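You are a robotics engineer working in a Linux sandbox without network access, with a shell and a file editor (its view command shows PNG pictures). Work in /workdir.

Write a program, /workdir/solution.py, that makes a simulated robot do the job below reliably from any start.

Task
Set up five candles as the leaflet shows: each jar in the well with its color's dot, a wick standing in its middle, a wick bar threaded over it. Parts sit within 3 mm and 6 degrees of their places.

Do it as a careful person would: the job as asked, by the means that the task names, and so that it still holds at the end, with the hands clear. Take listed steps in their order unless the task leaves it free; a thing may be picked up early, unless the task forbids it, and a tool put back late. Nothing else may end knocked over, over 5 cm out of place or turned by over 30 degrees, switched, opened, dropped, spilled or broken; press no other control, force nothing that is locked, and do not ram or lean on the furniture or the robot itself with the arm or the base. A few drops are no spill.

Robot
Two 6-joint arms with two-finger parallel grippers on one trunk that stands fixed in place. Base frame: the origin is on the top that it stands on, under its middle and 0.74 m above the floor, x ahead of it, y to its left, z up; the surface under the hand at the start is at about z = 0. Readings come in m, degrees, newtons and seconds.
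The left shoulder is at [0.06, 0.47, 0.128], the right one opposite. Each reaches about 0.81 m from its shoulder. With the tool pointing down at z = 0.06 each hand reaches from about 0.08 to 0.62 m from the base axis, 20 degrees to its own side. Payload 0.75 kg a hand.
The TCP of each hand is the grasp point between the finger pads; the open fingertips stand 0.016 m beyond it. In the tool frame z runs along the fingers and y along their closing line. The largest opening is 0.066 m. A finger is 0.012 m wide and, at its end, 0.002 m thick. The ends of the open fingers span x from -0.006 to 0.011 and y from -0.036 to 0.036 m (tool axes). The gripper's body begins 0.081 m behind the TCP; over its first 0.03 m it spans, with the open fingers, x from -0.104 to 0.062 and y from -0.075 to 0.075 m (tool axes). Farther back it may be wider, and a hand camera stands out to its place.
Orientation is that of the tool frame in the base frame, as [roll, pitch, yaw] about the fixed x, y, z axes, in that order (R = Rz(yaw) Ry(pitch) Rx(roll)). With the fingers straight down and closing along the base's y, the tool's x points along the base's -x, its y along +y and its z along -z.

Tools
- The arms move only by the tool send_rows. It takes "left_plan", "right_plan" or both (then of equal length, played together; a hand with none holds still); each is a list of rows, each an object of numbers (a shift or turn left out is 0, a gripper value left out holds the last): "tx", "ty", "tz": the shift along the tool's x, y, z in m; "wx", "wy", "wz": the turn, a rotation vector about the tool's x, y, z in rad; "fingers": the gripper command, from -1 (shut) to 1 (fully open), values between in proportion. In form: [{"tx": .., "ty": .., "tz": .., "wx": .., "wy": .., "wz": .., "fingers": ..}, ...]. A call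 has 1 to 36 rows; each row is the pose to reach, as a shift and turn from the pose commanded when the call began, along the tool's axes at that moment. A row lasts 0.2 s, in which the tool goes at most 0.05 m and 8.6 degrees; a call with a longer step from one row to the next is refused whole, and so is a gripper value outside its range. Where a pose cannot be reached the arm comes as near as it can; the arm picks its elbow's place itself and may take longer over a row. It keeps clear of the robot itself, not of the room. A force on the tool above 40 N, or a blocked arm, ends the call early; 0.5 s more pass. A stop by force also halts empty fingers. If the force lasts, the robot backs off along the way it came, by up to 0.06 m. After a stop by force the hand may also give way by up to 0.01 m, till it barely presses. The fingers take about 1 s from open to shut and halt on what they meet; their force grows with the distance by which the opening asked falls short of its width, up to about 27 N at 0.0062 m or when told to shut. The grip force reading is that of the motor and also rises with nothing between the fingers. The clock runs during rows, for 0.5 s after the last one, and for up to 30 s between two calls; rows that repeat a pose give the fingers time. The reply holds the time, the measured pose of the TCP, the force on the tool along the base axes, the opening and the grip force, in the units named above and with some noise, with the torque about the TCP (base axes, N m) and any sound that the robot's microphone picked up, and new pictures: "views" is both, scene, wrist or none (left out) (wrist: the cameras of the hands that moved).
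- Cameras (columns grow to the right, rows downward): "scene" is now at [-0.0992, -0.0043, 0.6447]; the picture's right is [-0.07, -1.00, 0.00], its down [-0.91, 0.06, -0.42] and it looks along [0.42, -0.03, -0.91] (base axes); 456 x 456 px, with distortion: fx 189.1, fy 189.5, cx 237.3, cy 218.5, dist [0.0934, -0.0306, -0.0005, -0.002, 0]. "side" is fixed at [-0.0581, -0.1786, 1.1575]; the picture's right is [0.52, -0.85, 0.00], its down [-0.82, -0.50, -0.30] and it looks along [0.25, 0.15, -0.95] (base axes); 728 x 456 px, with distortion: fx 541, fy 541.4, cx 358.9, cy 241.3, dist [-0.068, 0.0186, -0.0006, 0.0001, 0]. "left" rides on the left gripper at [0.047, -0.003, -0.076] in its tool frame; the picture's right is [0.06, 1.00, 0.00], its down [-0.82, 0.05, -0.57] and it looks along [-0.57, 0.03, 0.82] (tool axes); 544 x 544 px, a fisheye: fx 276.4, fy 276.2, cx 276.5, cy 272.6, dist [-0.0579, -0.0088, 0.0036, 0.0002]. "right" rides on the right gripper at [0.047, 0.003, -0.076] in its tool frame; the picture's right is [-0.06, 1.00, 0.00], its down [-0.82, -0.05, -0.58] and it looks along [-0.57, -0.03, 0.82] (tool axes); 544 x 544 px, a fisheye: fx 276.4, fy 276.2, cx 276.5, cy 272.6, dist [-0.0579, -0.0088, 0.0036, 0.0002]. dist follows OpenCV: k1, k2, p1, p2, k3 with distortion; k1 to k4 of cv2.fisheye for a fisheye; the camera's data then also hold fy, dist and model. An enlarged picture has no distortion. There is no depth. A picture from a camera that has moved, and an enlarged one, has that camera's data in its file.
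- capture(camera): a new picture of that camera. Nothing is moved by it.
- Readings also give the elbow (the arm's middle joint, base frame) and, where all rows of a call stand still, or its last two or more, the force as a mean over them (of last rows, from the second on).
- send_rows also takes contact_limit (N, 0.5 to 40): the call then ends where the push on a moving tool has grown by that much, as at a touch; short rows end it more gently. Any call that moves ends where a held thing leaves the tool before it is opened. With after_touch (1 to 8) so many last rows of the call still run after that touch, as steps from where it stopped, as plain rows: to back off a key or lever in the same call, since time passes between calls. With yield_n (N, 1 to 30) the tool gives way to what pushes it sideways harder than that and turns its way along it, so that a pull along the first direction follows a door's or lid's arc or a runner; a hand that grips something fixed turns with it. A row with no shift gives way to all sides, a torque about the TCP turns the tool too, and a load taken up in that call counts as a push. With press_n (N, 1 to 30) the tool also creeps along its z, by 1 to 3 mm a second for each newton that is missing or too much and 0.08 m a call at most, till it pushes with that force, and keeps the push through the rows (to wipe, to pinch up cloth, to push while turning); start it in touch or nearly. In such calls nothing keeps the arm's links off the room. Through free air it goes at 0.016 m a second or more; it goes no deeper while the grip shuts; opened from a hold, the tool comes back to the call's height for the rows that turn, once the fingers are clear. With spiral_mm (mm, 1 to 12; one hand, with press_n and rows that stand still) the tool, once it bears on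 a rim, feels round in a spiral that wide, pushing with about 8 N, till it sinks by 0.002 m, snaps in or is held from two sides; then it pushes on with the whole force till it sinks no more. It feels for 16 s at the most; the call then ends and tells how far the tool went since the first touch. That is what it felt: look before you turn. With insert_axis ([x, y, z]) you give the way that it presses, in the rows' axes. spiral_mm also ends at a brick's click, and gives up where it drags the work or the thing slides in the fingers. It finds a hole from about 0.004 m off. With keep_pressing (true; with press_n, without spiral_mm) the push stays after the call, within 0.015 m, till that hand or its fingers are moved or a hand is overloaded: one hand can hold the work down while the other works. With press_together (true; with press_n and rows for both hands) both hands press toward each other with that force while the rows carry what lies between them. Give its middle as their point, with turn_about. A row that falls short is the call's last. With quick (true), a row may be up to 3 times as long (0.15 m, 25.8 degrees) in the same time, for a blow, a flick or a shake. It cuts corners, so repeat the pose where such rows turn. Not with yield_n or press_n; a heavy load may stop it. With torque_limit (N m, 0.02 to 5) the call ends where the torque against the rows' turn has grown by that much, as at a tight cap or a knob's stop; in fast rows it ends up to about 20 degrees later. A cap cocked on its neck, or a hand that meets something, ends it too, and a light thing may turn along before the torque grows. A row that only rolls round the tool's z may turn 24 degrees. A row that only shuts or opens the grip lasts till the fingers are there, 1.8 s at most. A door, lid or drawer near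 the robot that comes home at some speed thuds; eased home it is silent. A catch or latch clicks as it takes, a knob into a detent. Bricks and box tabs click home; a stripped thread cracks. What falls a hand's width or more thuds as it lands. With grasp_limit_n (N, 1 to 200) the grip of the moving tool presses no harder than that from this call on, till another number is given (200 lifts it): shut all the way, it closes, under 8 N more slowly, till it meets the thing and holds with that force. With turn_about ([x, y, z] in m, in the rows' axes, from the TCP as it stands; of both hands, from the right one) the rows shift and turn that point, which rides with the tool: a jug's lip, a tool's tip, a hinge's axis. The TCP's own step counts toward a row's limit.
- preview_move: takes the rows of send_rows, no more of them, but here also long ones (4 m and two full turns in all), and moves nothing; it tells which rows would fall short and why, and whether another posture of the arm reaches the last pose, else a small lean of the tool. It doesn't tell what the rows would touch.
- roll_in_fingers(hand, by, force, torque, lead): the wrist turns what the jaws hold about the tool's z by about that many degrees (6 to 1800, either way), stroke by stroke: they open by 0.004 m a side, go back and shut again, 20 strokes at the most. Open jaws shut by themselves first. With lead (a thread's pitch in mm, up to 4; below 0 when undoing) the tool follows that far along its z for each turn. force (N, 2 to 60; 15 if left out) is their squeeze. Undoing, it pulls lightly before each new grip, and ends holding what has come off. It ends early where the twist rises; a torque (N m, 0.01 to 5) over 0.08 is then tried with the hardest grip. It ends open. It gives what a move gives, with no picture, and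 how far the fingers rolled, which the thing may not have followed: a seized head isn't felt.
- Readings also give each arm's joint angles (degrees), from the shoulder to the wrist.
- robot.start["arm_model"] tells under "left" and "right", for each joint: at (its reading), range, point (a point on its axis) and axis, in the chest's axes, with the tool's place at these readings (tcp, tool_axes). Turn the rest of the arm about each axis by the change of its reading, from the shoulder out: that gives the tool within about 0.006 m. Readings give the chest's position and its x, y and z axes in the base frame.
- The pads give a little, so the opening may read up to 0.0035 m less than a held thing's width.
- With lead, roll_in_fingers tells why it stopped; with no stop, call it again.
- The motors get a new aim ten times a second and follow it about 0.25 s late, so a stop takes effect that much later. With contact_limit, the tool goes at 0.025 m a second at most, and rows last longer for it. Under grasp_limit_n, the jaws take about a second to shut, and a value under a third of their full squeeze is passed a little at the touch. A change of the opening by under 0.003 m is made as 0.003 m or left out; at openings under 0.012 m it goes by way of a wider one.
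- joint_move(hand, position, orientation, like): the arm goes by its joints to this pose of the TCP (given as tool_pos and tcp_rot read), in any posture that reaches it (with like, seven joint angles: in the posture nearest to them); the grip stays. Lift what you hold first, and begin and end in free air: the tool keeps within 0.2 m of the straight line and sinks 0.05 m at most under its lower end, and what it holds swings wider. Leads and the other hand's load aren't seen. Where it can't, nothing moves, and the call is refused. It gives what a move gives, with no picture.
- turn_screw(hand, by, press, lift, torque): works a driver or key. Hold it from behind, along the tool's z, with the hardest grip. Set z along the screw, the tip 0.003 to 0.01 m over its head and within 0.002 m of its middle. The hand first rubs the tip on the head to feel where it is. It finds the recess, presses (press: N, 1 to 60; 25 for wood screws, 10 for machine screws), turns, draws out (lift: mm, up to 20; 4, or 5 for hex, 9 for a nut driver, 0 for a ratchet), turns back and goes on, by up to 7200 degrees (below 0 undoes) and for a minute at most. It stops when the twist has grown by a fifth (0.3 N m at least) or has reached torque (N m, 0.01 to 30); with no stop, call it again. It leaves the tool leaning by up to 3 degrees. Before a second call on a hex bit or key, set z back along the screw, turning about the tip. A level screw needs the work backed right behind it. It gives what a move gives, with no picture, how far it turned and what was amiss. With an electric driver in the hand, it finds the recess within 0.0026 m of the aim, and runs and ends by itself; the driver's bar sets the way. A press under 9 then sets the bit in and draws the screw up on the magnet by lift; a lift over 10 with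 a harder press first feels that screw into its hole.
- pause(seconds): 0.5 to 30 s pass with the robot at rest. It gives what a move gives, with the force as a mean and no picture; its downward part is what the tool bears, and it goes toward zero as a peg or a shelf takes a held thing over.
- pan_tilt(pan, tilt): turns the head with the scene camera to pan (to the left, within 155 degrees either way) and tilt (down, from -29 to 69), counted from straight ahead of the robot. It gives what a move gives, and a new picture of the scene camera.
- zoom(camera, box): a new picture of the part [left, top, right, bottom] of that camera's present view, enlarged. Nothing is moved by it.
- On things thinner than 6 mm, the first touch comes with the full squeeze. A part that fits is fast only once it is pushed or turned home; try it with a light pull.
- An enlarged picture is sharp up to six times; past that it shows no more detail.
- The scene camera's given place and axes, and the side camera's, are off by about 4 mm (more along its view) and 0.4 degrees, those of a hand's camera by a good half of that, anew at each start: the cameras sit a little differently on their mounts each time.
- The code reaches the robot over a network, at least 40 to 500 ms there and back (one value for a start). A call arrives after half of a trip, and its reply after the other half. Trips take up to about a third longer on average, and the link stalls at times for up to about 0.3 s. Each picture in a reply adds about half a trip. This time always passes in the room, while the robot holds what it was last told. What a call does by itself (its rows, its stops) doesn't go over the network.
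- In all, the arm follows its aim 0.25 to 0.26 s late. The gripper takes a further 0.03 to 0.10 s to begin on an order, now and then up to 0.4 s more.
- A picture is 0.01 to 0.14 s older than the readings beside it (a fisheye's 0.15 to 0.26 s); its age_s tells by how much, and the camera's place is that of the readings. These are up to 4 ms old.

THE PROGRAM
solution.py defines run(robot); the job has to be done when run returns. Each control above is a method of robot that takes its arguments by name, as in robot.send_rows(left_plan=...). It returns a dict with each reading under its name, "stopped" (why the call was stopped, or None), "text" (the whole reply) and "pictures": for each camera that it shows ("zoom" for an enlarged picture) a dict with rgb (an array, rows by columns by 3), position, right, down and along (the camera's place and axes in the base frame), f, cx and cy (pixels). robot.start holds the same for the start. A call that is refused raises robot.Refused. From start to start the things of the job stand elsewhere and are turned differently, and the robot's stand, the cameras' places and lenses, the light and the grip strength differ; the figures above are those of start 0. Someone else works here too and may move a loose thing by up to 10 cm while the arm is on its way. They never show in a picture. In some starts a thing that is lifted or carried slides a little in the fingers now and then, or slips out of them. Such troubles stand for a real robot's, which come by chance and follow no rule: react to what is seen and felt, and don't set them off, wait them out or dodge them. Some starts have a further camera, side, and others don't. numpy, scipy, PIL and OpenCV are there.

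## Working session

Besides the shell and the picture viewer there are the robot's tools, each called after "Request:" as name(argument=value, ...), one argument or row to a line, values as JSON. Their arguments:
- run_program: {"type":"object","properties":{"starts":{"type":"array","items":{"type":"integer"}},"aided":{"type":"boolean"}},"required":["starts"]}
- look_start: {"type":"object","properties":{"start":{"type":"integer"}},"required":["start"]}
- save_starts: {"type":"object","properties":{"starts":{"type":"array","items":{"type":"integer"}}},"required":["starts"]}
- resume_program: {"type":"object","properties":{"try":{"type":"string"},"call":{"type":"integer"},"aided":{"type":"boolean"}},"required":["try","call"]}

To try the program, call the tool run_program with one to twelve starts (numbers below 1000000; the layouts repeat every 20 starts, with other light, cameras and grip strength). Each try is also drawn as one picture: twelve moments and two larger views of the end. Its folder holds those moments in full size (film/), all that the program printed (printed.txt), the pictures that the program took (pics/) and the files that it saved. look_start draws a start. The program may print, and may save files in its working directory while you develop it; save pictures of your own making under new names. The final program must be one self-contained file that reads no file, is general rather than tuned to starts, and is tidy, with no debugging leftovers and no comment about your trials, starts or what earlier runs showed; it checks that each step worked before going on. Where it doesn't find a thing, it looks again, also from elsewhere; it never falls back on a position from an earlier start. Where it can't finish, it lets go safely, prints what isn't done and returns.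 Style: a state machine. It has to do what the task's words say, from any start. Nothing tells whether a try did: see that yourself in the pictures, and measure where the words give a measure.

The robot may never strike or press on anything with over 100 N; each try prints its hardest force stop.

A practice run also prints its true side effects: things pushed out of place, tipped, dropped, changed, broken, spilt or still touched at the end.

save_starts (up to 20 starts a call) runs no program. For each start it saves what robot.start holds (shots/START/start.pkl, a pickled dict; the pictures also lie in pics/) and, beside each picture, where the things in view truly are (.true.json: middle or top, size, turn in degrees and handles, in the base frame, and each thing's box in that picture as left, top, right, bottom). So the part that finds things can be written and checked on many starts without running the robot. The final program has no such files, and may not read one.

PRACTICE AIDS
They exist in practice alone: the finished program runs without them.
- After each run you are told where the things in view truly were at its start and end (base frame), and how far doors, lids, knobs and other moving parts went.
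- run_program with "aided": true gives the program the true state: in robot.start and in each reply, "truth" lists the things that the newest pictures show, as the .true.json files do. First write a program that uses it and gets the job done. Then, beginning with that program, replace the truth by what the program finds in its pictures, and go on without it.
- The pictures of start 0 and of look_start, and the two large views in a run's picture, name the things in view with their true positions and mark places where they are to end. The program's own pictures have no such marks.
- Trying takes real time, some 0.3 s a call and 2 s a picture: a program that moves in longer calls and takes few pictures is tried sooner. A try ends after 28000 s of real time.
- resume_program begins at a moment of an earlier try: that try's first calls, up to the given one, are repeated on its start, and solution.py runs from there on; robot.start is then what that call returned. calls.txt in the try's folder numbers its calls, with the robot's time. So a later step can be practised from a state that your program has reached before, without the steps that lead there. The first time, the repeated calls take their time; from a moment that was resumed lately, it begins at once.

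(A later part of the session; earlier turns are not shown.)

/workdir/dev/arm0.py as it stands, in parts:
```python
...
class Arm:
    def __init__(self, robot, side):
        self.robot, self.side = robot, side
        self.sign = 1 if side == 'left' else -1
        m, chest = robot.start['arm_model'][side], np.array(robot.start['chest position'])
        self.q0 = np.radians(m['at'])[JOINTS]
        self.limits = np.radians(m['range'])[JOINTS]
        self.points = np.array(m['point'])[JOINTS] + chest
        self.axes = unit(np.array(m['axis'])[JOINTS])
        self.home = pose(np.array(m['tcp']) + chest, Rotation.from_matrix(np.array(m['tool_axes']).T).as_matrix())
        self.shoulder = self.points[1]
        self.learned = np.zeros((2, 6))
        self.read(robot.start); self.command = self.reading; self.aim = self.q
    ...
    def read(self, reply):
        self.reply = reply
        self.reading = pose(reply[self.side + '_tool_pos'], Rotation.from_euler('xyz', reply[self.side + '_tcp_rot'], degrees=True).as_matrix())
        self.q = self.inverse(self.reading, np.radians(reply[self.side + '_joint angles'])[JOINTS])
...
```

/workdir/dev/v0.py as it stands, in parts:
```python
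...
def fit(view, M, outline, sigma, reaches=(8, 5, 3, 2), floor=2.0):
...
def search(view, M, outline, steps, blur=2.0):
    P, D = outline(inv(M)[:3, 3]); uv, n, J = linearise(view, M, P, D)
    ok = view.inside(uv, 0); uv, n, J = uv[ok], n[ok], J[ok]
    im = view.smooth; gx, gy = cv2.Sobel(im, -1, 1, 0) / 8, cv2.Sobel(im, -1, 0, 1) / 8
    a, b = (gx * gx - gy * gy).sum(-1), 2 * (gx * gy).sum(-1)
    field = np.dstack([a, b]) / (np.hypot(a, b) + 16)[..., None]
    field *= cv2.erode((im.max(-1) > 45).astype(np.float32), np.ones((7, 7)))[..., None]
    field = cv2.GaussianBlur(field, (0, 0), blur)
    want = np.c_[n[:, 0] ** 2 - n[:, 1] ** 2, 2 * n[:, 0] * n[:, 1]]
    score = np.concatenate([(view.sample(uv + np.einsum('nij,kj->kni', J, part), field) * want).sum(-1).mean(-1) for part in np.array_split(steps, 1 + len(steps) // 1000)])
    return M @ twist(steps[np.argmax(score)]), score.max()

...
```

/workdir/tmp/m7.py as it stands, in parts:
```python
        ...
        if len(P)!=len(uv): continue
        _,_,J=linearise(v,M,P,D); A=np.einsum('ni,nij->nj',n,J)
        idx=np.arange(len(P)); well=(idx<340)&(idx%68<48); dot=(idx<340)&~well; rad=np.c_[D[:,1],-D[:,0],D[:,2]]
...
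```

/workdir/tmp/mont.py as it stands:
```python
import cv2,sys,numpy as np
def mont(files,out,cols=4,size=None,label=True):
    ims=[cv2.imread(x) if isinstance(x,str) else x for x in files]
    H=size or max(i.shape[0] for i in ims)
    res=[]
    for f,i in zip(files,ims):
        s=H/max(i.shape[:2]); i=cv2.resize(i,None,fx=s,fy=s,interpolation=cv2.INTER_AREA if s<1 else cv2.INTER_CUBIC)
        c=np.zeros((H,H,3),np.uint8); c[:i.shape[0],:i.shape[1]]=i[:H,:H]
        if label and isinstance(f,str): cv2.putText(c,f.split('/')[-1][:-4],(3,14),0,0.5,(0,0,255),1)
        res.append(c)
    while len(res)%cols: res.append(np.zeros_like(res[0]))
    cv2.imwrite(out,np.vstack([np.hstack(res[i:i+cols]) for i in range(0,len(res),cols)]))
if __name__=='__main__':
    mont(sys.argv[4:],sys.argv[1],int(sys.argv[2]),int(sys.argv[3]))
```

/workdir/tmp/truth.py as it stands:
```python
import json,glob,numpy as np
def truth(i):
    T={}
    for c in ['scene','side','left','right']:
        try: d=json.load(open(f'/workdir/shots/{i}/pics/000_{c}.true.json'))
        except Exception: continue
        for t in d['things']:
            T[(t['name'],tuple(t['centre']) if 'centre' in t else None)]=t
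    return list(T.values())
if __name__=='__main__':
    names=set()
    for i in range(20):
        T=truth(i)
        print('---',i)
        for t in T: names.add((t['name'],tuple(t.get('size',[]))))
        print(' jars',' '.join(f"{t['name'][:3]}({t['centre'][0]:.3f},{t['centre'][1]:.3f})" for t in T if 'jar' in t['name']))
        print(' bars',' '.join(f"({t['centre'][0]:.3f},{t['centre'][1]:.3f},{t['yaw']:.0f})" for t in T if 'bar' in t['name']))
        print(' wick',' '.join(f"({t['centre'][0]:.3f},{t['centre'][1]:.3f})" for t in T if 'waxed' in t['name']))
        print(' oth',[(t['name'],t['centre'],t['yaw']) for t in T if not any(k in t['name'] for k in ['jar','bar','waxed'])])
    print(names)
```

View /workdir/tmp/a.png

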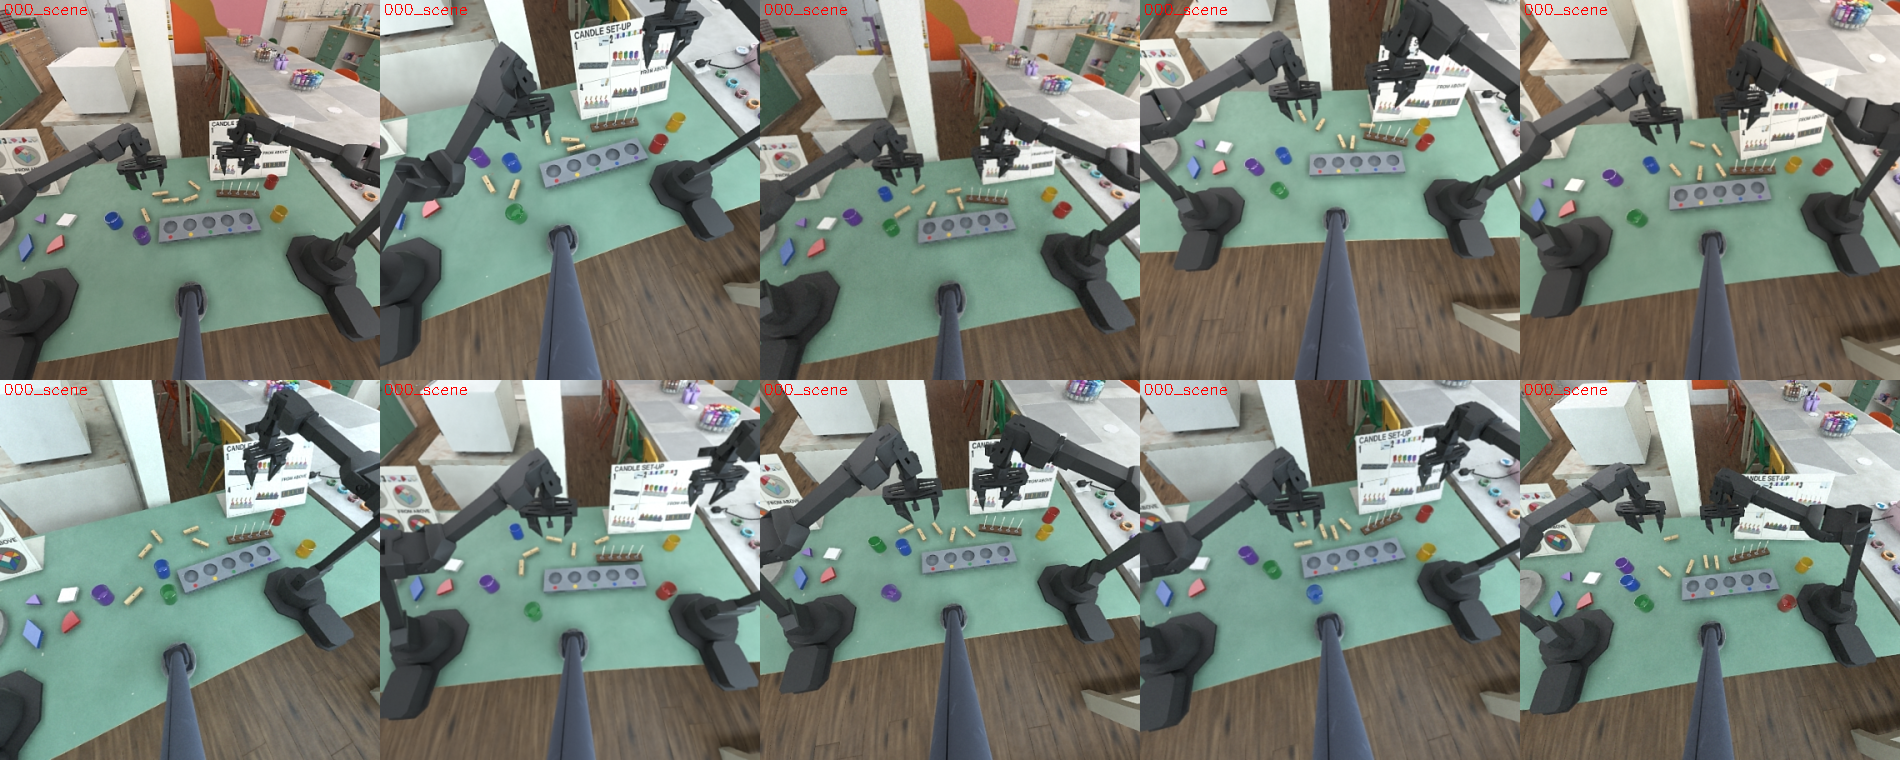

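```bash
cd /workdir/dev; cat > p1_geometry.py <<'E'
"""Sets up five candles: the jars in their wells, a wick in each jar, a bar over each wick."""
import cv2
import numpy as np
from scipy.spatial.transform import Rotation

# Sizes of the parts, in metres.
SLATE_TOP, SLATE_NEAR, SLATE_FAR, SLATE_HALF = 0.018, -0.058, 0.046, 0.21
WELL_R, WELL_PITCH, WELL_FLOOR = 0.02865, 0.082, 0.008
DOT_X, DOT_R = -0.044, 0.008
JAR_R, JAR_INNER_R, JAR_H, JAR_FLOOR = 0.028, 0.025, 0.062, 0.004
WICK_R, WICK_H, TAB_R = 0.002, 0.09, 0.01
HOLDER_L, HOLDER_W, HOLDER_H, HOLDER_PITCH, HOLDER_FLOOR = 0.105, 0.02, 0.012, 0.04, 0.006
BAR_L, BAR_W, BAR_H, BAR_FOOT, HOLE_R = 0.038, 0.008, 0.016, 0.006, 0.0029

TABLE_AREA = np.array([(-0.06, -0.76), (0.70, 0.56)])
UP = np.array([0.0, 0.0, 1.0])
DOWN = np.diag([-1.0, 1.0, -1.0])


# ---------------------------------------------------------------- geometry

def unit(v):
    v = np.asarray(v, float)
    return v / np.maximum(np.linalg.norm(v, axis=-1, keepdims=True), 1e-12)


def turn(vector):
    return cv2.Rodrigues(np.asarray(vector, float))[0]


def turn_of(R):
    return Rotation.from_matrix(R).as_rotvec()


def about(axis, degrees):
    return turn(np.radians(degrees) * np.eye(3)['xyz'.index(axis)])


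def pose(p=(0, 0, 0), R=np.eye(3)):
    T = np.eye(4)
    T[:3, :3], T[:3, 3] = R, p
    return T


def twist(x):
    return pose(x[:3], turn(x[3:]))


def twist_of(T):
    return np.r_[T[:3, 3], turn_of(T[:3, :3])]


def inv(T):
    return pose(-T[:3, :3].T @ T[:3, 3], T[:3, :3].T)


def apply(T, points):
    return np.asarray(points, float) @ T[:3, :3].T + T[:3, 3]


def raised(T, height):
    return pose((0, 0, height)) @ T


def heading(v):
    return np.degrees(np.arctan2(v[1], v[0]))


def wrap(degrees, period=360):
    return (degrees + period / 2) % period - period / 2


def lean(T):
    """The angle between a frame's z axis and the vertical, in degrees."""
    return np.degrees(np.arccos(np.clip(T[2, 2], -1, 1)))


def apart(a, b):
    """The horizontal distance between two points."""
    return float(np.hypot(a[0] - b[0], a[1] - b[1]))


def grid(*axes):
    return np.stack(np.meshgrid(*axes, indexing='ij'), -1).reshape(-1, len(axes))


def tool_pose(p, yaw=0.0, tilt=0.0):
    """Fingers down and leaning by tilt toward the heading yaw, the camera behind them."""
    return pose(p, about('z', yaw) @ about('y', -tilt) @ DOWN)


E
cat > p2_view.py <<'E'
# ---------------------------------------------------------------- pictures

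class View:
    """A picture, its lens and the pose T of its camera."""

    def __init__(self, picture):
        self.rgb = np.asarray(picture['rgb'], np.float32)
        self.smooth = cv2.GaussianBlur(self.rgb, (0, 0), 0.8)
        axes = np.column_stack([picture['right'], picture['down'], picture['along']])
        self.given = pose(picture['position'], Rotation.from_matrix(axes).as_matrix())
        self.T = self.given
        self.f = np.array([picture['f'], picture.get('fy', picture['f'])])
        self.c = np.array([picture['cx'], picture['cy']])
        self.model, self.dist = picture.get('model'), picture.get('dist')
        self.usable = np.zeros(self.rgb.shape[:2], np.uint8)
        self.usable[2:-2, 2:-2] = 1
        if self.model == 'fisheye':
            rows, columns = np.indices(self.usable.shape)
            self.usable[np.hypot(columns - self.c[0], rows - self.c[1]) > 0.96 * self.f[0]] = 0

    def project(self, points):
        """The pixels of points given in the camera's frame."""
        x, y, z = np.moveaxis(np.asarray(points, float), -1, 0)
        if self.model == 'fisheye':
            r = np.maximum(np.hypot(x, y), 1e-9)
            angle = np.minimum(np.arctan2(r, z), 1.6)
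            gain = angle * np.polyval(np.r_[self.dist[::-1], 1], angle ** 2) / r
            u, v = x * gain, y * gain
        else:
            u, v = x / np.maximum(z, 1e-3), y / np.maximum(z, 1e-3)
            if self.model:
                k1, k2, p1, p2, k3 = self.dist
                s = np.minimum(u * u + v * v, 3.0)
                gain = 1 + s * (k1 + s * (k2 + s * k3))
                u, v = (u * gain + 2 * p1 * u * v + p2 * (s + 2 * u * u),
                        v * gain + p1 * (s + 2 * v * v) + 2 * p2 * u * v)
        return np.stack([u, v], -1) * self.f + self.c

    def pixels(self, points):
        return self.project(apply(inv(self.T), points))

    def sees(self, uv):
        return sample(self.usable, uv, cv2.INTER_NEAREST) > 0

    def hide(self, points, margin=3):
        """Leaves out of account what lies behind the hull of points in the camera's frame."""
        hull = cv2.convexHull(np.clip(self.project(points), -5000, 5000).astype(np.int32))
        cv2.fillConvexPoly(self.usable, hull, 0)
        cv2.polylines(self.usable, [hull], True, 0, 2 * margin)


def sample(image, uv, mode=cv2.INTER_LINEAR):
    flat = np.asarray(uv, np.float32).reshape(-1, 2)
    rows = np.resize(flat, (len(flat) // 1000 + 1, 1000, 2))
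    values = cv2.remap(image, rows, None, mode).reshape((-1,) + image.shape[2:])
    return values[:len(flat)].reshape(np.shape(uv)[:-1] + image.shape[2:])


def edge_field(image, usable, blur):
    """How surely an edge runs through each pixel, as a vector at twice the edge's angle."""
    gx, gy = cv2.Sobel(image, -1, 1, 0) / 8, cv2.Sobel(image, -1, 0, 1) / 8
    a, b = (gx * gx - gy * gy).sum(-1), 2 * (gx * gy).sum(-1)
    weight = cv2.erode(usable, np.ones((3, 3))) / (np.hypot(a, b) + 16)
    return cv2.GaussianBlur(np.dstack([a * weight, b * weight]), (0, 0), blur)


def doubled(normals):
    return np.c_[normals[:, 0] ** 2 - normals[:, 1] ** 2, 2 * normals[:, 0] * normals[:, 1]]


class Overhead:
    """The level plane at height z as a view shows it; rows run along x, columns along y."""

    def __init__(self, view, z, step, area=TABLE_AREA):
        self.z, self.step, self.origin = z, step, np.asarray(area[0], float)
        xs, ys = (np.arange(area[0][i], area[1][i], step) for i in (0, 1))
        self.points = grid(xs, ys, [z]).reshape(len(xs), len(ys), 3)
        uv = view.pixels(self.points)
        self.rgb, self.usable = sample(view.smooth, uv), view.sees(uv).astype(np.uint8)

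    def match(self, outline, yaws):
        """The best score of a flat outline at each place, and the yaw that gives it."""
        field = edge_field(self.rgb, self.usable, 1.2)
        points, tangents = outline
        best, best_yaw = np.full(self.usable.shape, -1.0), np.zeros(self.usable.shape)
        for yaw in yaws:
            R = about('z', yaw)
            cells = np.rint((points @ R.T)[:, :2] / self.step).astype(int)
            half = np.abs(cells).max(0)
            kernel = np.zeros((*(2 * half + 1), 2), np.float32)
            np.add.at(kernel, tuple((cells + half).T), doubled((tangents @ R.T) * (1, -1, 0)) / len(cells))
            score = sum(cv2.filter2D(field[..., k], -1, kernel[..., k], borderType=cv2.BORDER_CONSTANT)
                        for k in (0, 1))
            best_yaw[score > best] = yaw
            best = np.maximum(best, score)
        return best, best_yaw


# ---------------------------------------------------------------- fitting outlines to pictures
# An outline is a function of the eye's place in the thing's own frame.
# It gives the points on the edges to be seen from there, and the edges' directions.

def ring(centre, radius, count, start=0.0, end=2 * np.pi):
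    angles = start + (np.arange(count) + 0.5) / count * (end - start)
    out = np.c_[np.cos(angles), np.sin(angles), np.zeros(count)]
    return np.asarray(centre) + radius * out, np.cross(UP, out)


def line(a, b, count):
    a, b = np.asarray(a, float), np.asarray(b, float)
    return a + (np.arange(count)[:, None] + 0.5) / count * (b - a), np.tile(unit(b - a), (count, 1))


def join(edges):
    return np.vstack([e[0] for e in edges]), np.vstack([e[1] for e in edges])


def linearise(view, T, outline):
    """The outline's pixels, their normals, and how the pixels move with a twist of T."""
    M = inv(view.T) @ T
    points, tangents = outline(inv(M)[:3, 3])
    uv = view.project(apply(M, points))
    along = unit(view.project(apply(M, points + 1e-4 * tangents)) - uv)
    slopes = [(view.project(apply(M @ twist(e), points)) - uv) / 1e-5 for e in np.eye(6) * 1e-5]
    return uv, np.c_[-along[:, 1], along[:, 0]], np.stack(slopes, -1)


def search(view, T, outline, twists, blur):
    """Of the given twists of T, the one that lays the outline best on the picture's edges."""
    uv, normals, slopes = linearise(view, T, outline)
    field, wanted = edge_field(view.smooth, view.usable, blur), doubled(normals)
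    scores = np.concatenate([(sample(field, uv + np.einsum('nij,kj->kni', slopes, part)) * wanted).sum((1, 2))
                             for part in np.array_split(twists, 1 + len(twists) // 1000)])
    return T @ twist(twists[np.argmax(scores)])


def nearest_edges(view, uv, normals, reach):
    """How far along each normal an edge lies, how much it counts, and whether the place is in sight."""
    steps = np.arange(-reach - 1, reach + 1.01, 0.5)
    across = uv[:, None] + steps[None, :, None] * normals[:, None]
    along = np.c_[normals[:, 1], -normals[:, 0]][:, None]
    profile = sum(sample(view.smooth, across + k * along) for k in (-1, 0, 1)) / 3
    slope = np.linalg.norm(profile[:, 2:] - profile[:, :-2], axis=-1)
    slope *= view.sees(across[:, 1:-1])
    before, here, after = slope[:, :-2], slope[:, 1:-1], slope[:, 2:]
    peak = (here >= before) & (here > after) & (here > 2) & (before > 0) & (after > 0)
    k = np.argmax(np.sqrt(here) * peak * np.exp(-0.5 * (steps[2:-2] / reach) ** 2), 1)
    i = np.arange(len(k))
    a, b, c = before[i, k], here[i, k], after[i, k]
    weight = peak[i, k] * np.minimum(b / 10, 1)
    offset = steps[k + 2] + 0.25 * (a - c) / np.minimum(a - 2 * b + c, -1e-6)
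    return np.where(weight > 0, offset, 0), weight, view.sees(uv)


class Fit:
    """The pose T near a guess at which an outline lies on the edges in some views.

    spread tells how far the guess may be off, along and about the thing's axes.
    """

    def __init__(self, views, guess, outline, spread, reaches=(6, 4, 3, 2, 2), start=None):
        self.T = guess if start is None else start
        prior = np.diag(1 / np.asarray(spread, float) ** 2)
        for reach in reaches:
            rows = []
            for view in views:
                uv, normals, slopes = linearise(view, self.T, outline)
                rows.append((np.einsum('ni,nij->nj', normals, slopes), *nearest_edges(view, uv, normals, reach)))
            A, offset, weight, seen = map(np.concatenate, zip(*rows))
            x, moved = np.zeros(6), twist_of(inv(guess) @ self.T)
            for scale in np.geomspace(reach, max(reach / 4, 0.6), 6):
                w = weight / (1 + ((offset - A @ x) / scale) ** 2) ** 2
                self.information = A.T @ (A * w[:, None])
                x = np.linalg.solve(self.information + prior, A.T @ (w * offset) - prior @ moved)
            self.T = self.T @ twist(x)
        self.matched = (weight > 0) & (np.abs(offset - A @ x) < 1) & seen
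        self.seen = seen
        self.quality = self.matched.sum() / max(seen.sum(), 0.3 * len(seen))


E
cat > p3_parts.py <<'E'
# ---------------------------------------------------------------- the parts' looks

def well_place(index):
    return np.array([0, (2 - index) * WELL_PITCH, SLATE_TOP])


def slate_outline(eye):
    edges = []
    for index in range(5):
        edges += [ring(well_place(index), WELL_R, 48), ring(well_place(index) + (DOT_X, 0, 0), DOT_R, 20)]
    corners = np.array([(SLATE_NEAR, -SLATE_HALF, SLATE_TOP), (SLATE_FAR, -SLATE_HALF, SLATE_TOP),
                        (SLATE_FAR, SLATE_HALF, SLATE_TOP), (SLATE_NEAR, SLATE_HALF, SLATE_TOP)])
    for a, b in zip(corners, np.roll(corners, -1, 0)):
        if (eye - a) @ np.cross(b - a, UP) < 0:
            edges.append(line(a, b, int(np.linalg.norm(b - a) / 0.006)))
    return join(edges)


def find_slate(view):
    plane = Overhead(view, SLATE_TOP, 0.002)
    score, yaw = plane.match(slate_outline(UP), range(-30, 31, 2))
    cell = np.unravel_index(np.argmax(score), score.shape)
    guess = pose(plane.points[cell] * (1, 1, 0), about('z', yaw[cell]))
    return Fit([view], guess, slate_outline, [0.01, 0.01, 0.005, 0.007, 0.007, 0.05])


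E
cd ../tmp; cat > dv.py <<'E'
import sys,json,glob,pickle,time
src=''.join(open(f).read() for f in sorted(glob.glob('/workdir/dev/p[1-9]_*.py')))
exec(compile(src,'prog','exec'))
from mont import mont
from truth import truth
np.set_printoptions(precision=2,suppress=True,linewidth=200)
def load(f):
    f=f[:-4] if f.endswith('.png') else f
    p=json.load(open(f+'.json')); p['rgb']=cv2.imread(f+'.png')[:,:,::-1].copy(); return p
def bgr(v): return np.clip(v.rgb[:,:,::-1],0,255).astype(np.uint8).copy()
def draw(v,T,outline,im=None,k=1,col=None):
    if im is None: im=cv2.resize(bgr(v),None,fx=k,fy=k,interpolation=cv2.INTER_CUBIC)
    uv,n,_=linearise(v,T,outline); off,w,seen=nearest_edges(v,uv,n,2)
    for p,o,ww,s in zip(uv,off,w,seen):
        if np.abs(p).max()<3000: cv2.circle(im,tuple(int(((a+.5)*k-.5)*8) for a in p),7,col or ((255,0,255) if not s else (0,255,255) if ww>0 and abs(o)<1 else (0,0,255)),-1,shift=3)
    return im
def crop(im,v,P,half,k=1):
    c=(v.pixels(P)*k).astype(int); im=cv2.copyMakeBorder(im,half,half,half,half,0); c=np.clip(c,0,im.shape[0]-2*half)
    return im[c[1]:c[1]+2*half,c[0]:c[0]+2*half]
E
cat > t1.py <<'E'
from dv import *
for s in range(20):
    v=View(load(f'../shots/{s}/pics/000_scene')); t=time.time(); f=find_slate(v)
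    print(s,f.T[:3,3]*1000,np.degrees(turn_of(f.T[:3,:3])),round(f.quality,2),round(time.time()-t,1))
E
python3 t1.py
```

```text
0 [216.28 -48.62   2.35] [-0.08 -0.02  0.21] 0.99 0.6
1 [259.71 -93.77   6.83] [ 0.07  0.02 -0.34] 1.0 0.5
2 [ 260.12 -101.34    2.21] [-0.04  0.11 -0.21] 1.0 0.5
3 [205.87 -46.3    4.06] [ 0.    0.02 -0.49] 1.0 0.5
4 [ 256.05 -203.53    8.85] [-0.17  0.03 -0.5 ] 0.99 0.5
5 [ 207.58 -147.54    0.49] [-0.    0.12  0.07] 1.0 0.6
6 [ 263.56 -100.22    0.89] [-0.19  0.08  0.09] 1.0 0.6
7 [264.03 -94.85  -2.77] [-0.1   0.05  0.54] 1.0 0.5
8 [ 208.62 -102.8     2.36] [-0.05  0.07 -0.09] 1.0 0.5
9 [213.27 -47.53  -1.32] [-0.02 -0.01  0.11] 0.99 0.5
10 [ 262.09 -305.8     3.14] [-0.21  0.    0.01] 1.0 0.5
11 [ 259.82 -196.63    0.71] [-0.09  0.03  0.1 ] 0.98 0.5
12 [257.9  -91.66   2.14] [ 0.08  0.13 -0.36] 0.99 0.5
13 [263.65 -97.07   3.71] [-0.08  0.01 -0.32] 1.0 0.5
14 [ 210.72 -151.34    5.5 ] [-0.24  0.05  0.14] 1.0 0.5
15 [ 262.18 -105.19    2.33] [-0.16  0.04  0.37] 1.0 0.5
16 [ 255.59 -151.24   -3.33] [-0.06  0.08 -0.2 ] 0.99 0.5
17 [ 257.86 -156.13   -3.87] [0.01 0.13 0.02] 0.99 0.5
18 [209.97 -98.54   3.18] [-0.    0.03 -0.08] 0.99 0.5
19 [215.76 -95.96  -1.24] [0.02 0.06 0.23] 1.0 0.5
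```

```bash
cd /workdir/dev; cat > p5_arm.py <<'E'
# ---------------------------------------------------------------- an arm

class Blocked(Exception):
    """A move did not run to its end."""


class Arm:
    """One arm. Its poses are true ones: the readings, corrected by what its camera has seen of the slate."""

    JOINTS = [0, 1, 3, 4, 5, 6]
    ROW_KEYS = ('tx', 'ty', 'tz', 'wx', 'wy', 'wz')
    # Joint offsets, the shift of the base, the shift and the turn of the camera on its mount.
    ERROR_SPREAD = np.r_[np.radians([1.5, 1.5, 1.5, 3, 3, 3]), 0.006, 0.006, 0.002, [0.002] * 3, [0.004] * 3]

    def __init__(self, robot, side):
        self.robot, self.side = robot, side
        self.sign = 1 if side == 'left' else -1
        model, chest = robot.start['arm_model'][side], np.array(robot.start['chest position'])
        self.q0 = np.radians(model['at'])[self.JOINTS]
        self.limits = np.radians(model['range'])[self.JOINTS]
        self.points = np.array(model['point'])[self.JOINTS] + chest
        self.axes = unit(np.array(model['axis'])[self.JOINTS])
        self.home = pose(model['tcp'] + chest, Rotation.from_matrix(np.transpose(model['tool_axes'])).as_matrix())
        self.shoulder = self.points[1]
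        self.read(robot.start)
        self.aim = self.q
        self.nominal_mount = inv(self.forward(self.q)) @ View(robot.start['pictures'][side]).given
        self.errors, self.expected_errors = np.zeros(15), np.zeros(15)
        self.error_spread = self.ERROR_SPREAD.copy()
        self.sightings = []
        self.learned_lag = np.zeros((2, 6))

    def chain(self, q):
        """The tool's pose and the joints' axes and points at the angles q, by the arm's nominal model."""
        T, axes, points = np.eye(4), [], []
        for axis, point, angle in zip(self.axes, self.points, q - self.q0):
            axes.append(T[:3, :3] @ axis)
            points.append(apply(T, point))
            R = turn(axis * angle)
            T = T @ pose(point - R @ point, R)
        return T @ self.home, np.array(axes), np.array(points)

    def forward(self, q):
        return self.chain(q)[0]

    def inverse(self, goal, q):
        for _ in range(20):
            T, axes, points = self.chain(q)
            J = np.vstack([np.cross(axes, T[:3, 3] - points).T, axes.T])
            miss = np.r_[goal[:3, 3] - T[:3, 3], turn_of(goal[:3, :3] @ T[:3, :3].T)]
            if np.abs(miss).max() < 1e-5:
                return q
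            step = np.linalg.solve(J.T @ J + 1e-8 * np.eye(6), J.T @ miss)
            q = q + step / max(1, np.abs(step).max() / 0.4)
        return None

    def true(self, q, errors=None):
        errors = self.errors if errors is None else errors
        return pose(errors[6:9]) @ self.forward(q + errors[:6])

    def mount(self, errors=None):
        errors = self.errors if errors is None else errors
        return pose(errors[9:12], turn(errors[12:])) @ self.nominal_mount

    @property
    def tool(self):
        return self.true(self.q)

    def stretch(self, T):
        return np.linalg.norm(apply(T, (0, 0, -0.2)) - self.shoulder)

    def solve(self, T, near=None):
        """The joint readings at which the tool is truly at T, or None if it can't be."""
        if not 0.14 < self.stretch(T) < 0.592:
            return None
        if near is None:
            waist = -self.sign * heading(apply(T, (0, 0, -0.2)) - self.shoulder)
            near = np.radians([waist, 10, 90, 0, 80, wrap(waist + self.sign * heading(-T[:3, 0]))])
        q = self.inverse(pose(-self.errors[6:9]) @ T, near + self.errors[:6])
        if q is None:
            return None
        q = q - self.errors[:6]
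        margin = np.radians(4)
        return q if (q > self.limits[:, 0] + margin).all() and (q < self.limits[:, 1] - margin).all() else None

    def read(self, reply):
        self.angles = reply[self.side + '_joint angles']
        self.opening = reply[self.side + '_opening']
        turned = Rotation.from_euler('xyz', reply[self.side + '_tcp_rot'], degrees=True).as_matrix()
        coarse = np.radians(self.angles)[self.JOINTS]
        fine = self.inverse(pose(reply[self.side + '_tool_pos'], turned), coarse)
        self.q = coarse if fine is None else fine

    # -- its camera

    def view(self, picture):
        view = View(picture)
        q = self.inverse(view.given @ inv(self.nominal_mount), self.q)
        self.q = view.q = self.q if q is None else q
        view.T = self.tool @ self.mount()
        for hull in hand_hulls(self.opening):
            view.hide(apply(inv(self.mount()), hull))
        return view

    def look(self):
        return self.view(self.robot.capture(camera=self.side)['pictures'][self.side])

    def learn(self, view, fit, slate):
        """Refines the arm's errors with a fit of the slate, whose place is known, to a view."""
        covariance = np.linalg.inv(fit.information / 0.25 + np.eye(6)) + np.diag([0.0005] * 3 + [0.002] * 3) ** 2
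        weight = np.linalg.cholesky(np.linalg.inv(covariance)).T
        self.sightings.append((view.q, inv(view.T) @ fit.T, weight))

        def misses(errors):
            return np.array([w @ twist_of(inv(slate) @ self.true(q, errors) @ self.mount(errors) @ seen)
                             for q, seen, w in self.sightings[-30:]])

        prior = 1 / self.error_spread ** 2
        for _ in range(2):
            miss = misses(self.errors)
            J = np.stack([(misses(self.errors + e) - miss) / 1e-5 for e in np.eye(15) * 1e-5], -1)
            trust = 1 / (1 + (miss ** 2).sum(1) / 30) if len(miss) > 3 else np.ones(len(miss))
            H = np.einsum('n,nki,nkj->ij', trust, J, J) + np.diag(prior)
            g = np.einsum('n,nki,nk->i', trust, J, miss) + prior * (self.errors - self.expected_errors)
            self.errors = self.errors - np.linalg.solve(H, g)
        seen = inv(view.T) @ fit.T
        view.T = self.true(view.q) @ self.mount()
        return view.T @ seen

    # -- its moves

    def lag(self, q):
        """By how much an aim must lead each joint to move it down (row 0) and up (row 1)."""
        T, axes, points = self.chain(q)
        moment = 0.85 * points[2] + 1.45 * points[4] + 0.08 * T[:3, 2] - 2.3 * points[1]
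        load = axes[1] @ np.cross(moment, -UP)
        return np.radians([[-0.12, -0.65 - 2.2 * load, -0.72, -0.15, -0.2, -0.2],
                           [0.12, -0.2 * load, 0.1, 0.15, 0.12, 0.2]]) + self.learned_lag

    def jump(self, T):
        """Goes to a pose by the joints, which also sets the command anew."""
        orientation = Rotation.from_matrix(T[:3, :3]).as_euler('xyz', degrees=True).tolist()
        self.read(self.robot.joint_move(hand=self.side, position=T[:3, 3].tolist(),
                                        orientation=orientation, like=self.angles))
        self.aim = self.inverse(T, self.q)

    def send(self, aims, fingers=None, **options):
        """Commands a row for each of the joint aims."""
        rows, last = [], self.aim
        for aim in aims:
            step = twist_of(inv(self.forward(last)) @ self.forward(aim))
            count = int(max(np.linalg.norm(step[:3]) / 0.04, np.linalg.norm(step[3:]) / 0.13)) + 1
            rows += [last + (aim - last) * (k + 1) / count for k in range(count)]
            last = aim
        while rows:
            count = next((k for k, q in enumerate(rows[:36]) if np.abs(q - self.aim).sum() > 2.6), 36)
            part, rows = rows[:count], rows[count:]
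            start = inv(self.forward(self.aim))
            plan = [dict(zip(self.ROW_KEYS, twist_of(start @ self.forward(q)).tolist())) for q in part]
            if fingers is not None:
                plan[0]['fingers'] = fingers
            reply = self.robot.send_rows(**{self.side + '_plan': plan}, **options)
            self.read(reply)
            self.aim = part[-1]
            if reply['stopped'] or 'as far as the arm can' in reply['text']:
                self.aim = self.q
                raise Blocked(reply['stopped'] or 'out of reach')

    def path(self, goals, step):
        """The joint readings along straight lines through the goals."""
        path = [self.q]
        for goal in goals:
            start, end = path[-1], self.solve(goal)
            if end is None:
                raise Blocked('out of reach')
            origin = self.true(start)[:3, 3]
            count = int(max(np.linalg.norm(goal[:3, 3] - origin) / step, np.abs(end - start).max() / 0.11)) + 1
            for t in np.arange(1, count + 1) / count:
                q = start + t * (end - start)
                straight = self.solve(pose(origin + t * (goal[:3, 3] - origin), self.true(q)[:3, :3]), q)
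                path.append(q if straight is None else straight)
        return path

    def move(self, *goals, speed=0.12, opening=None):
        """Goes through the goals, leading each joint by its friction, and eases into the last."""
        path = self.path(goals, 0.2 * speed)
        aims, lead = [], self.aim - self.q
        for last, q in zip(path, path[1:]):
            low, high = self.lag(q)
            lead = np.where(q - last > 3e-4, high, np.where(last - q > 3e-4, low, lead))
            aims.append(q + lead)
        before = ([self.aim] + aims)[-2]
        aims[-1:] = [before + t * (aims[-1] - before) for t in (0.5, 0.8, 0.95, 1, 1)]
        self.send(aims, None if opening is None else opening / 0.033 - 1)

    def grip(self, opening, **options):
        self.send([self.aim] * 2, opening / 0.033 - 1, **options)


E
cat > p4_hand.py <<'E'
def hand_hulls(opening):
    return []
E
cat > rec.py <<'E'


import pickle as _pickle, traceback as _tb
class Recorder:
    def __init__(self, robot):
        self._robot, self._log, self.start, self.Refused = robot, [], robot.start, robot.Refused
        self._log.append(('start', {}, dict(robot.start)))
    def __getattr__(self, name):
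        def call(**k):
            try: r = getattr(self._robot, name)(**k)
            except self.Refused as e:
                self._log.append((name, k, str(e))); raise
            self._log.append((name, k, {**r, 'pictures': {c: {a: b for a, b in p.items() if a != 'rgb'} for c, p in (r.get('pictures') or {}).items()}}))
            return r
        return call
    def note(self, *a): self._log.append(('note', {}, a))
_inner = run
def run(robot):
    r = Recorder(robot)
    try: _inner(r)
    except Exception: print(_tb.format_exc()[-900:])
    finally: _pickle.dump(r._log, open('log.pkl', 'wb'))
E
cat > x_exp.py <<'E'
def run(robot):
    arms=[Arm(robot,s) for s in('left','right')]
    for a in arms:
        a.jump(tool_pose((.25,.43*a.sign,.25)))
    a=arms[0]
    a.move(tool_pose((.12,.2,.15),-90,-25))
    for o in (.066,.045,.025,.0):
        a.grip(o); a.send([a.aim]*3); a.look(); robot.note('open',a.opening)
        robot.zoom(camera='left',box=[170,160,390,380])
    a.grip(.066)
    a.move(tool_pose((.3,.05,.25),-90,0))
    robot.pan_tilt(pan=5,tilt=40)
    for T in (tool_pose((.3,.05,.25),-90,0),tool_pose((.3,.05,.3),-90,0)@pose(R=about('z',0)),tool_pose((.3,.05,.25),0,0)):
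        a.move(T); v=View(robot.capture(camera='scene')['pictures']['scene']); c=v.pixels(apply(T,(0,0,-.07)))
        robot.zoom(camera='scene',box=[int(c[0]-60),int(c[1]-60),int(c[0]+60),int(c[1]+60)]); robot.note('tool',a.tool)
E
cat > build.sh <<'E'
#!/bin/sh
cd /workdir/dev; cat p[1-9]_*.py $1 rec.py > ../solution.py
E
chmod +x build.sh; ./build.sh x_exp.py
cat >> ../tmp/dv.py <<'E'
def read_log(run):
    run=glob.glob(f'/workdir/runs/{run}*')[0]
    log=pickle.load(open(run+'/log.pkl','rb')); files=[f for f in sorted(glob.glob(run+'/pics/*.png'),key=lambda f:int(f.split('/')[-1].split('_')[0])) if '/000_' not in f]
    for n,k,r in log[1:]:
        if isinstance(r,dict):
            for c,p in r['pictures'].items():
                f=files.pop(0) if files else None; p['file']=f
                assert f is None or f.endswith(c+'.png'),(f,c)
    return log
def pic(p): return p if 'rgb' in p else {**p,'rgb':cv2.imread(p['file'])[:,:,::-1].copy()}
class Start:
    def __init__(s,log): s.start=log[0][2]
E
```

```text
(no output)
```

Request:
run_program(
  starts=[3],
)

```text
start 3: the program ran to its end; ended at 38 s after 25 calls; force stops 0; side effects: none; picture: runs/012_start3/film.png
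truly, at the start (base frame, m): red candle jar middle [0.232, -0.497, 0.031], turned -131.0 degrees; waxed wick middle [0.309, -0.106, 0.051], turned -87.0 degrees; wick bar middle [0.32, 0.148, 0.008], turned 13.0 degrees; yellow candle jar middle [0.211, -0.403, 0.031], turned -156.0 degrees; waxed wick middle [0.311, -0.146, 0.051], turned -87.0 degrees; wick bar middle [0.337, 0.097, 0.008], turned -2.0 degrees; green candle jar middle [0.397, 0.324, 0.031], turned 162.0 degrees; waxed wick middle [0.313, -0.186, 0.051], turned -87.0 degrees; wick bar middle [0.465, 0.095, 0.008], turned 125.0 degrees; blue candle jar middle [0.194, 0.263, 0.031], turned -74.0 degrees; waxed wick middle [0.315, -0.225, 0.051], turned -87.0 degrees; wick bar middle [0.289, 0.016, 0.008], turned 93.0 degrees; purple candle jar middle [0.304, 0.353, 0.031], turned -128.0 degrees; waxed wick middle [0.317, -0.265, 0.051], turned -87.0 degrees; wick bar middle [0.415, -0.061, 0.008], turned -47.0 degrees; wick holder middle [0.313, -0.186, 0.006], turned -87.0 degrees
truly, at the end (base frame, m): red candle jar middle [0.232, -0.497, 0.031], turned -131.0 degrees; waxed wick middle [0.309, -0.106, 0.051], turned -87.0 degrees; wick bar middle [0.32, 0.148, 0.008], turned 13.0 degrees; yellow candle jar middle [0.211, -0.403, 0.031], turned -156.0 degrees; waxed wick middle [0.311, -0.146, 0.051], turned -87.0 degrees; wick bar middle [0.337, 0.097, 0.008], turned -2.0 degrees; green candle jar middle [0.397, 0.324, 0.031], turned 162.0 degrees; waxed wick middle [0.313, -0.186, 0.051], turned -87.0 degrees; wick bar middle [0.465, 0.095, 0.008], turned 125.0 degrees; blue candle jar middle [0.194, 0.263, 0.031], turned -74.0 degrees; waxed wick middle [0.315, -0.225, 0.051], turned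 -87.0 degrees; wick bar middle [0.289, 0.016, 0.008], turned 93.0 degrees; purple candle jar middle [0.304, 0.353, 0.031], turned -128.0 degrees; waxed wick middle [0.317, -0.265, 0.051], turned -87.0 degrees; wick bar middle [0.415, -0.061, 0.008], turned -47.0 degrees; leaflet middle [0.477, -0.418, 0.133], turned -93.0 degrees
Traceback (most recent call last):
  File "solution.py", line 533, in run
    try: _inner(r)
         ~~~~~~^^^
  File "solution.py", line 512, in run
    a.move(T); v=View(robot.capture(camera='scene')['pictures']['scene']); c=v.pixels(apply(T,(0,0,-.07)))
    ~~~~~~^^^
  File "solution.py", line 485, in move
    path = self.path(goals, 0.2 * speed)
  File "solution.py", line 474, in path
    raise Blocked('out of reach')
<run_path>.Blocked: out of reach
```

```bash
cd /workdir/tmp; python3 -c "
from dv import *
log=read_log('012')
fs=[p['file'] for n,k,r in log[1:] if isinstance(r,dict) for p in r['pictures'].values()]
print(fs,[r for n,k,r in log if n=='note' and r[0]=='open'])
mont([fs[i] for i in (0,4,6,1,10,14)],'a.png',3,544,False)
"
```

```text
['/workdir/runs/012_start3/pics/007_left.png', '/workdir/runs/012_start3/pics/008_zoom.png', '/workdir/runs/012_start3/pics/012_left.png', '/workdir/runs/012_start3/pics/013_zoom.png', '/workdir/runs/012_start3/pics/017_left.png', '/workdir/runs/012_start3/pics/018_zoom.png', '/workdir/runs/012_start3/pics/021_left.png', '/workdir/runs/012_start3/pics/022_zoom.png', '/workdir/runs/012_start3/pics/027_scene.png', '/workdir/runs/012_start3/pics/029_scene.png', '/workdir/runs/012_start3/pics/030_zoom.png'] [('open', 0.0661), ('open', 0.0451), ('open', 0.0248), ('open', 0.0)]Traceback (most recent call last):
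  File "<string>", line 6, in <module>
    mont([fs[i] for i in (0,4,6,1,10,14)],'a.png',3,544,False)
          ~~^^^
IndexError: list index out of range
```

View /workdir/tmp/a.png

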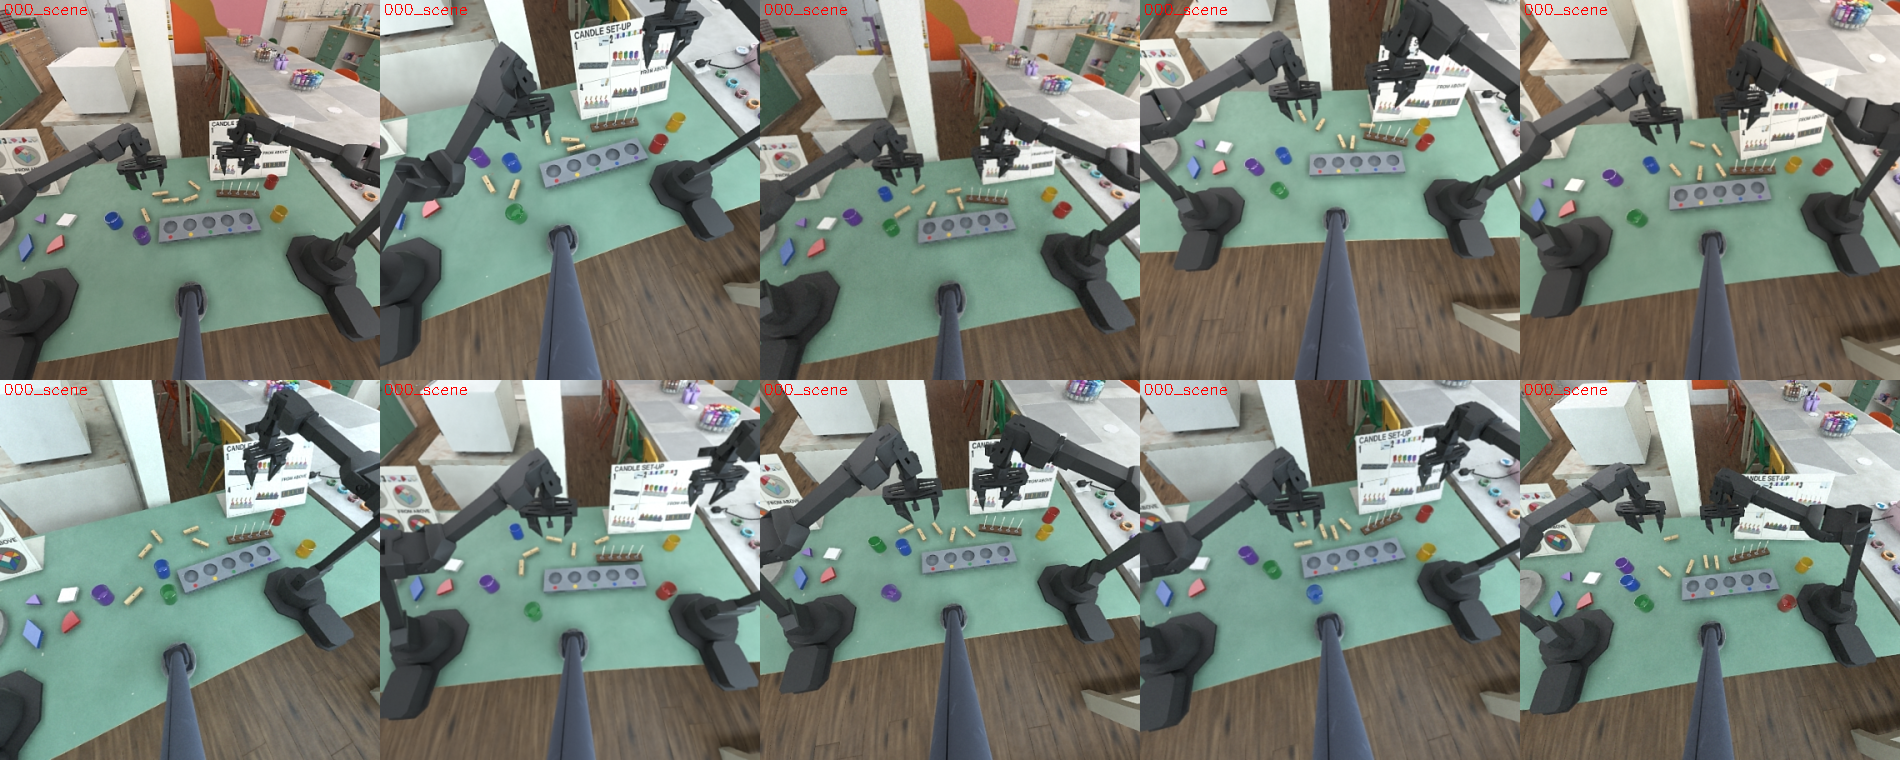

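```bash
cd /workdir/tmp; python3 -c "
from dv import *
d='../runs/012_start3/pics/'
def g(f):
    im=cv2.imread(d+f)
    for x in range(0,544,50): cv2.line(im,(x,0),(x,6),(0,0,255)); cv2.line(im,(0,x),(6,x),(0,0,255))
    return (255*(im/255.)**.6).astype(np.uint8)
mont([g(f) for f in ('007_left.png','017_left.png','021_left.png','008_zoom.png','018_zoom.png','030_zoom.png')],'a.png',3,544,False)
"
```

```text
(no output)
```

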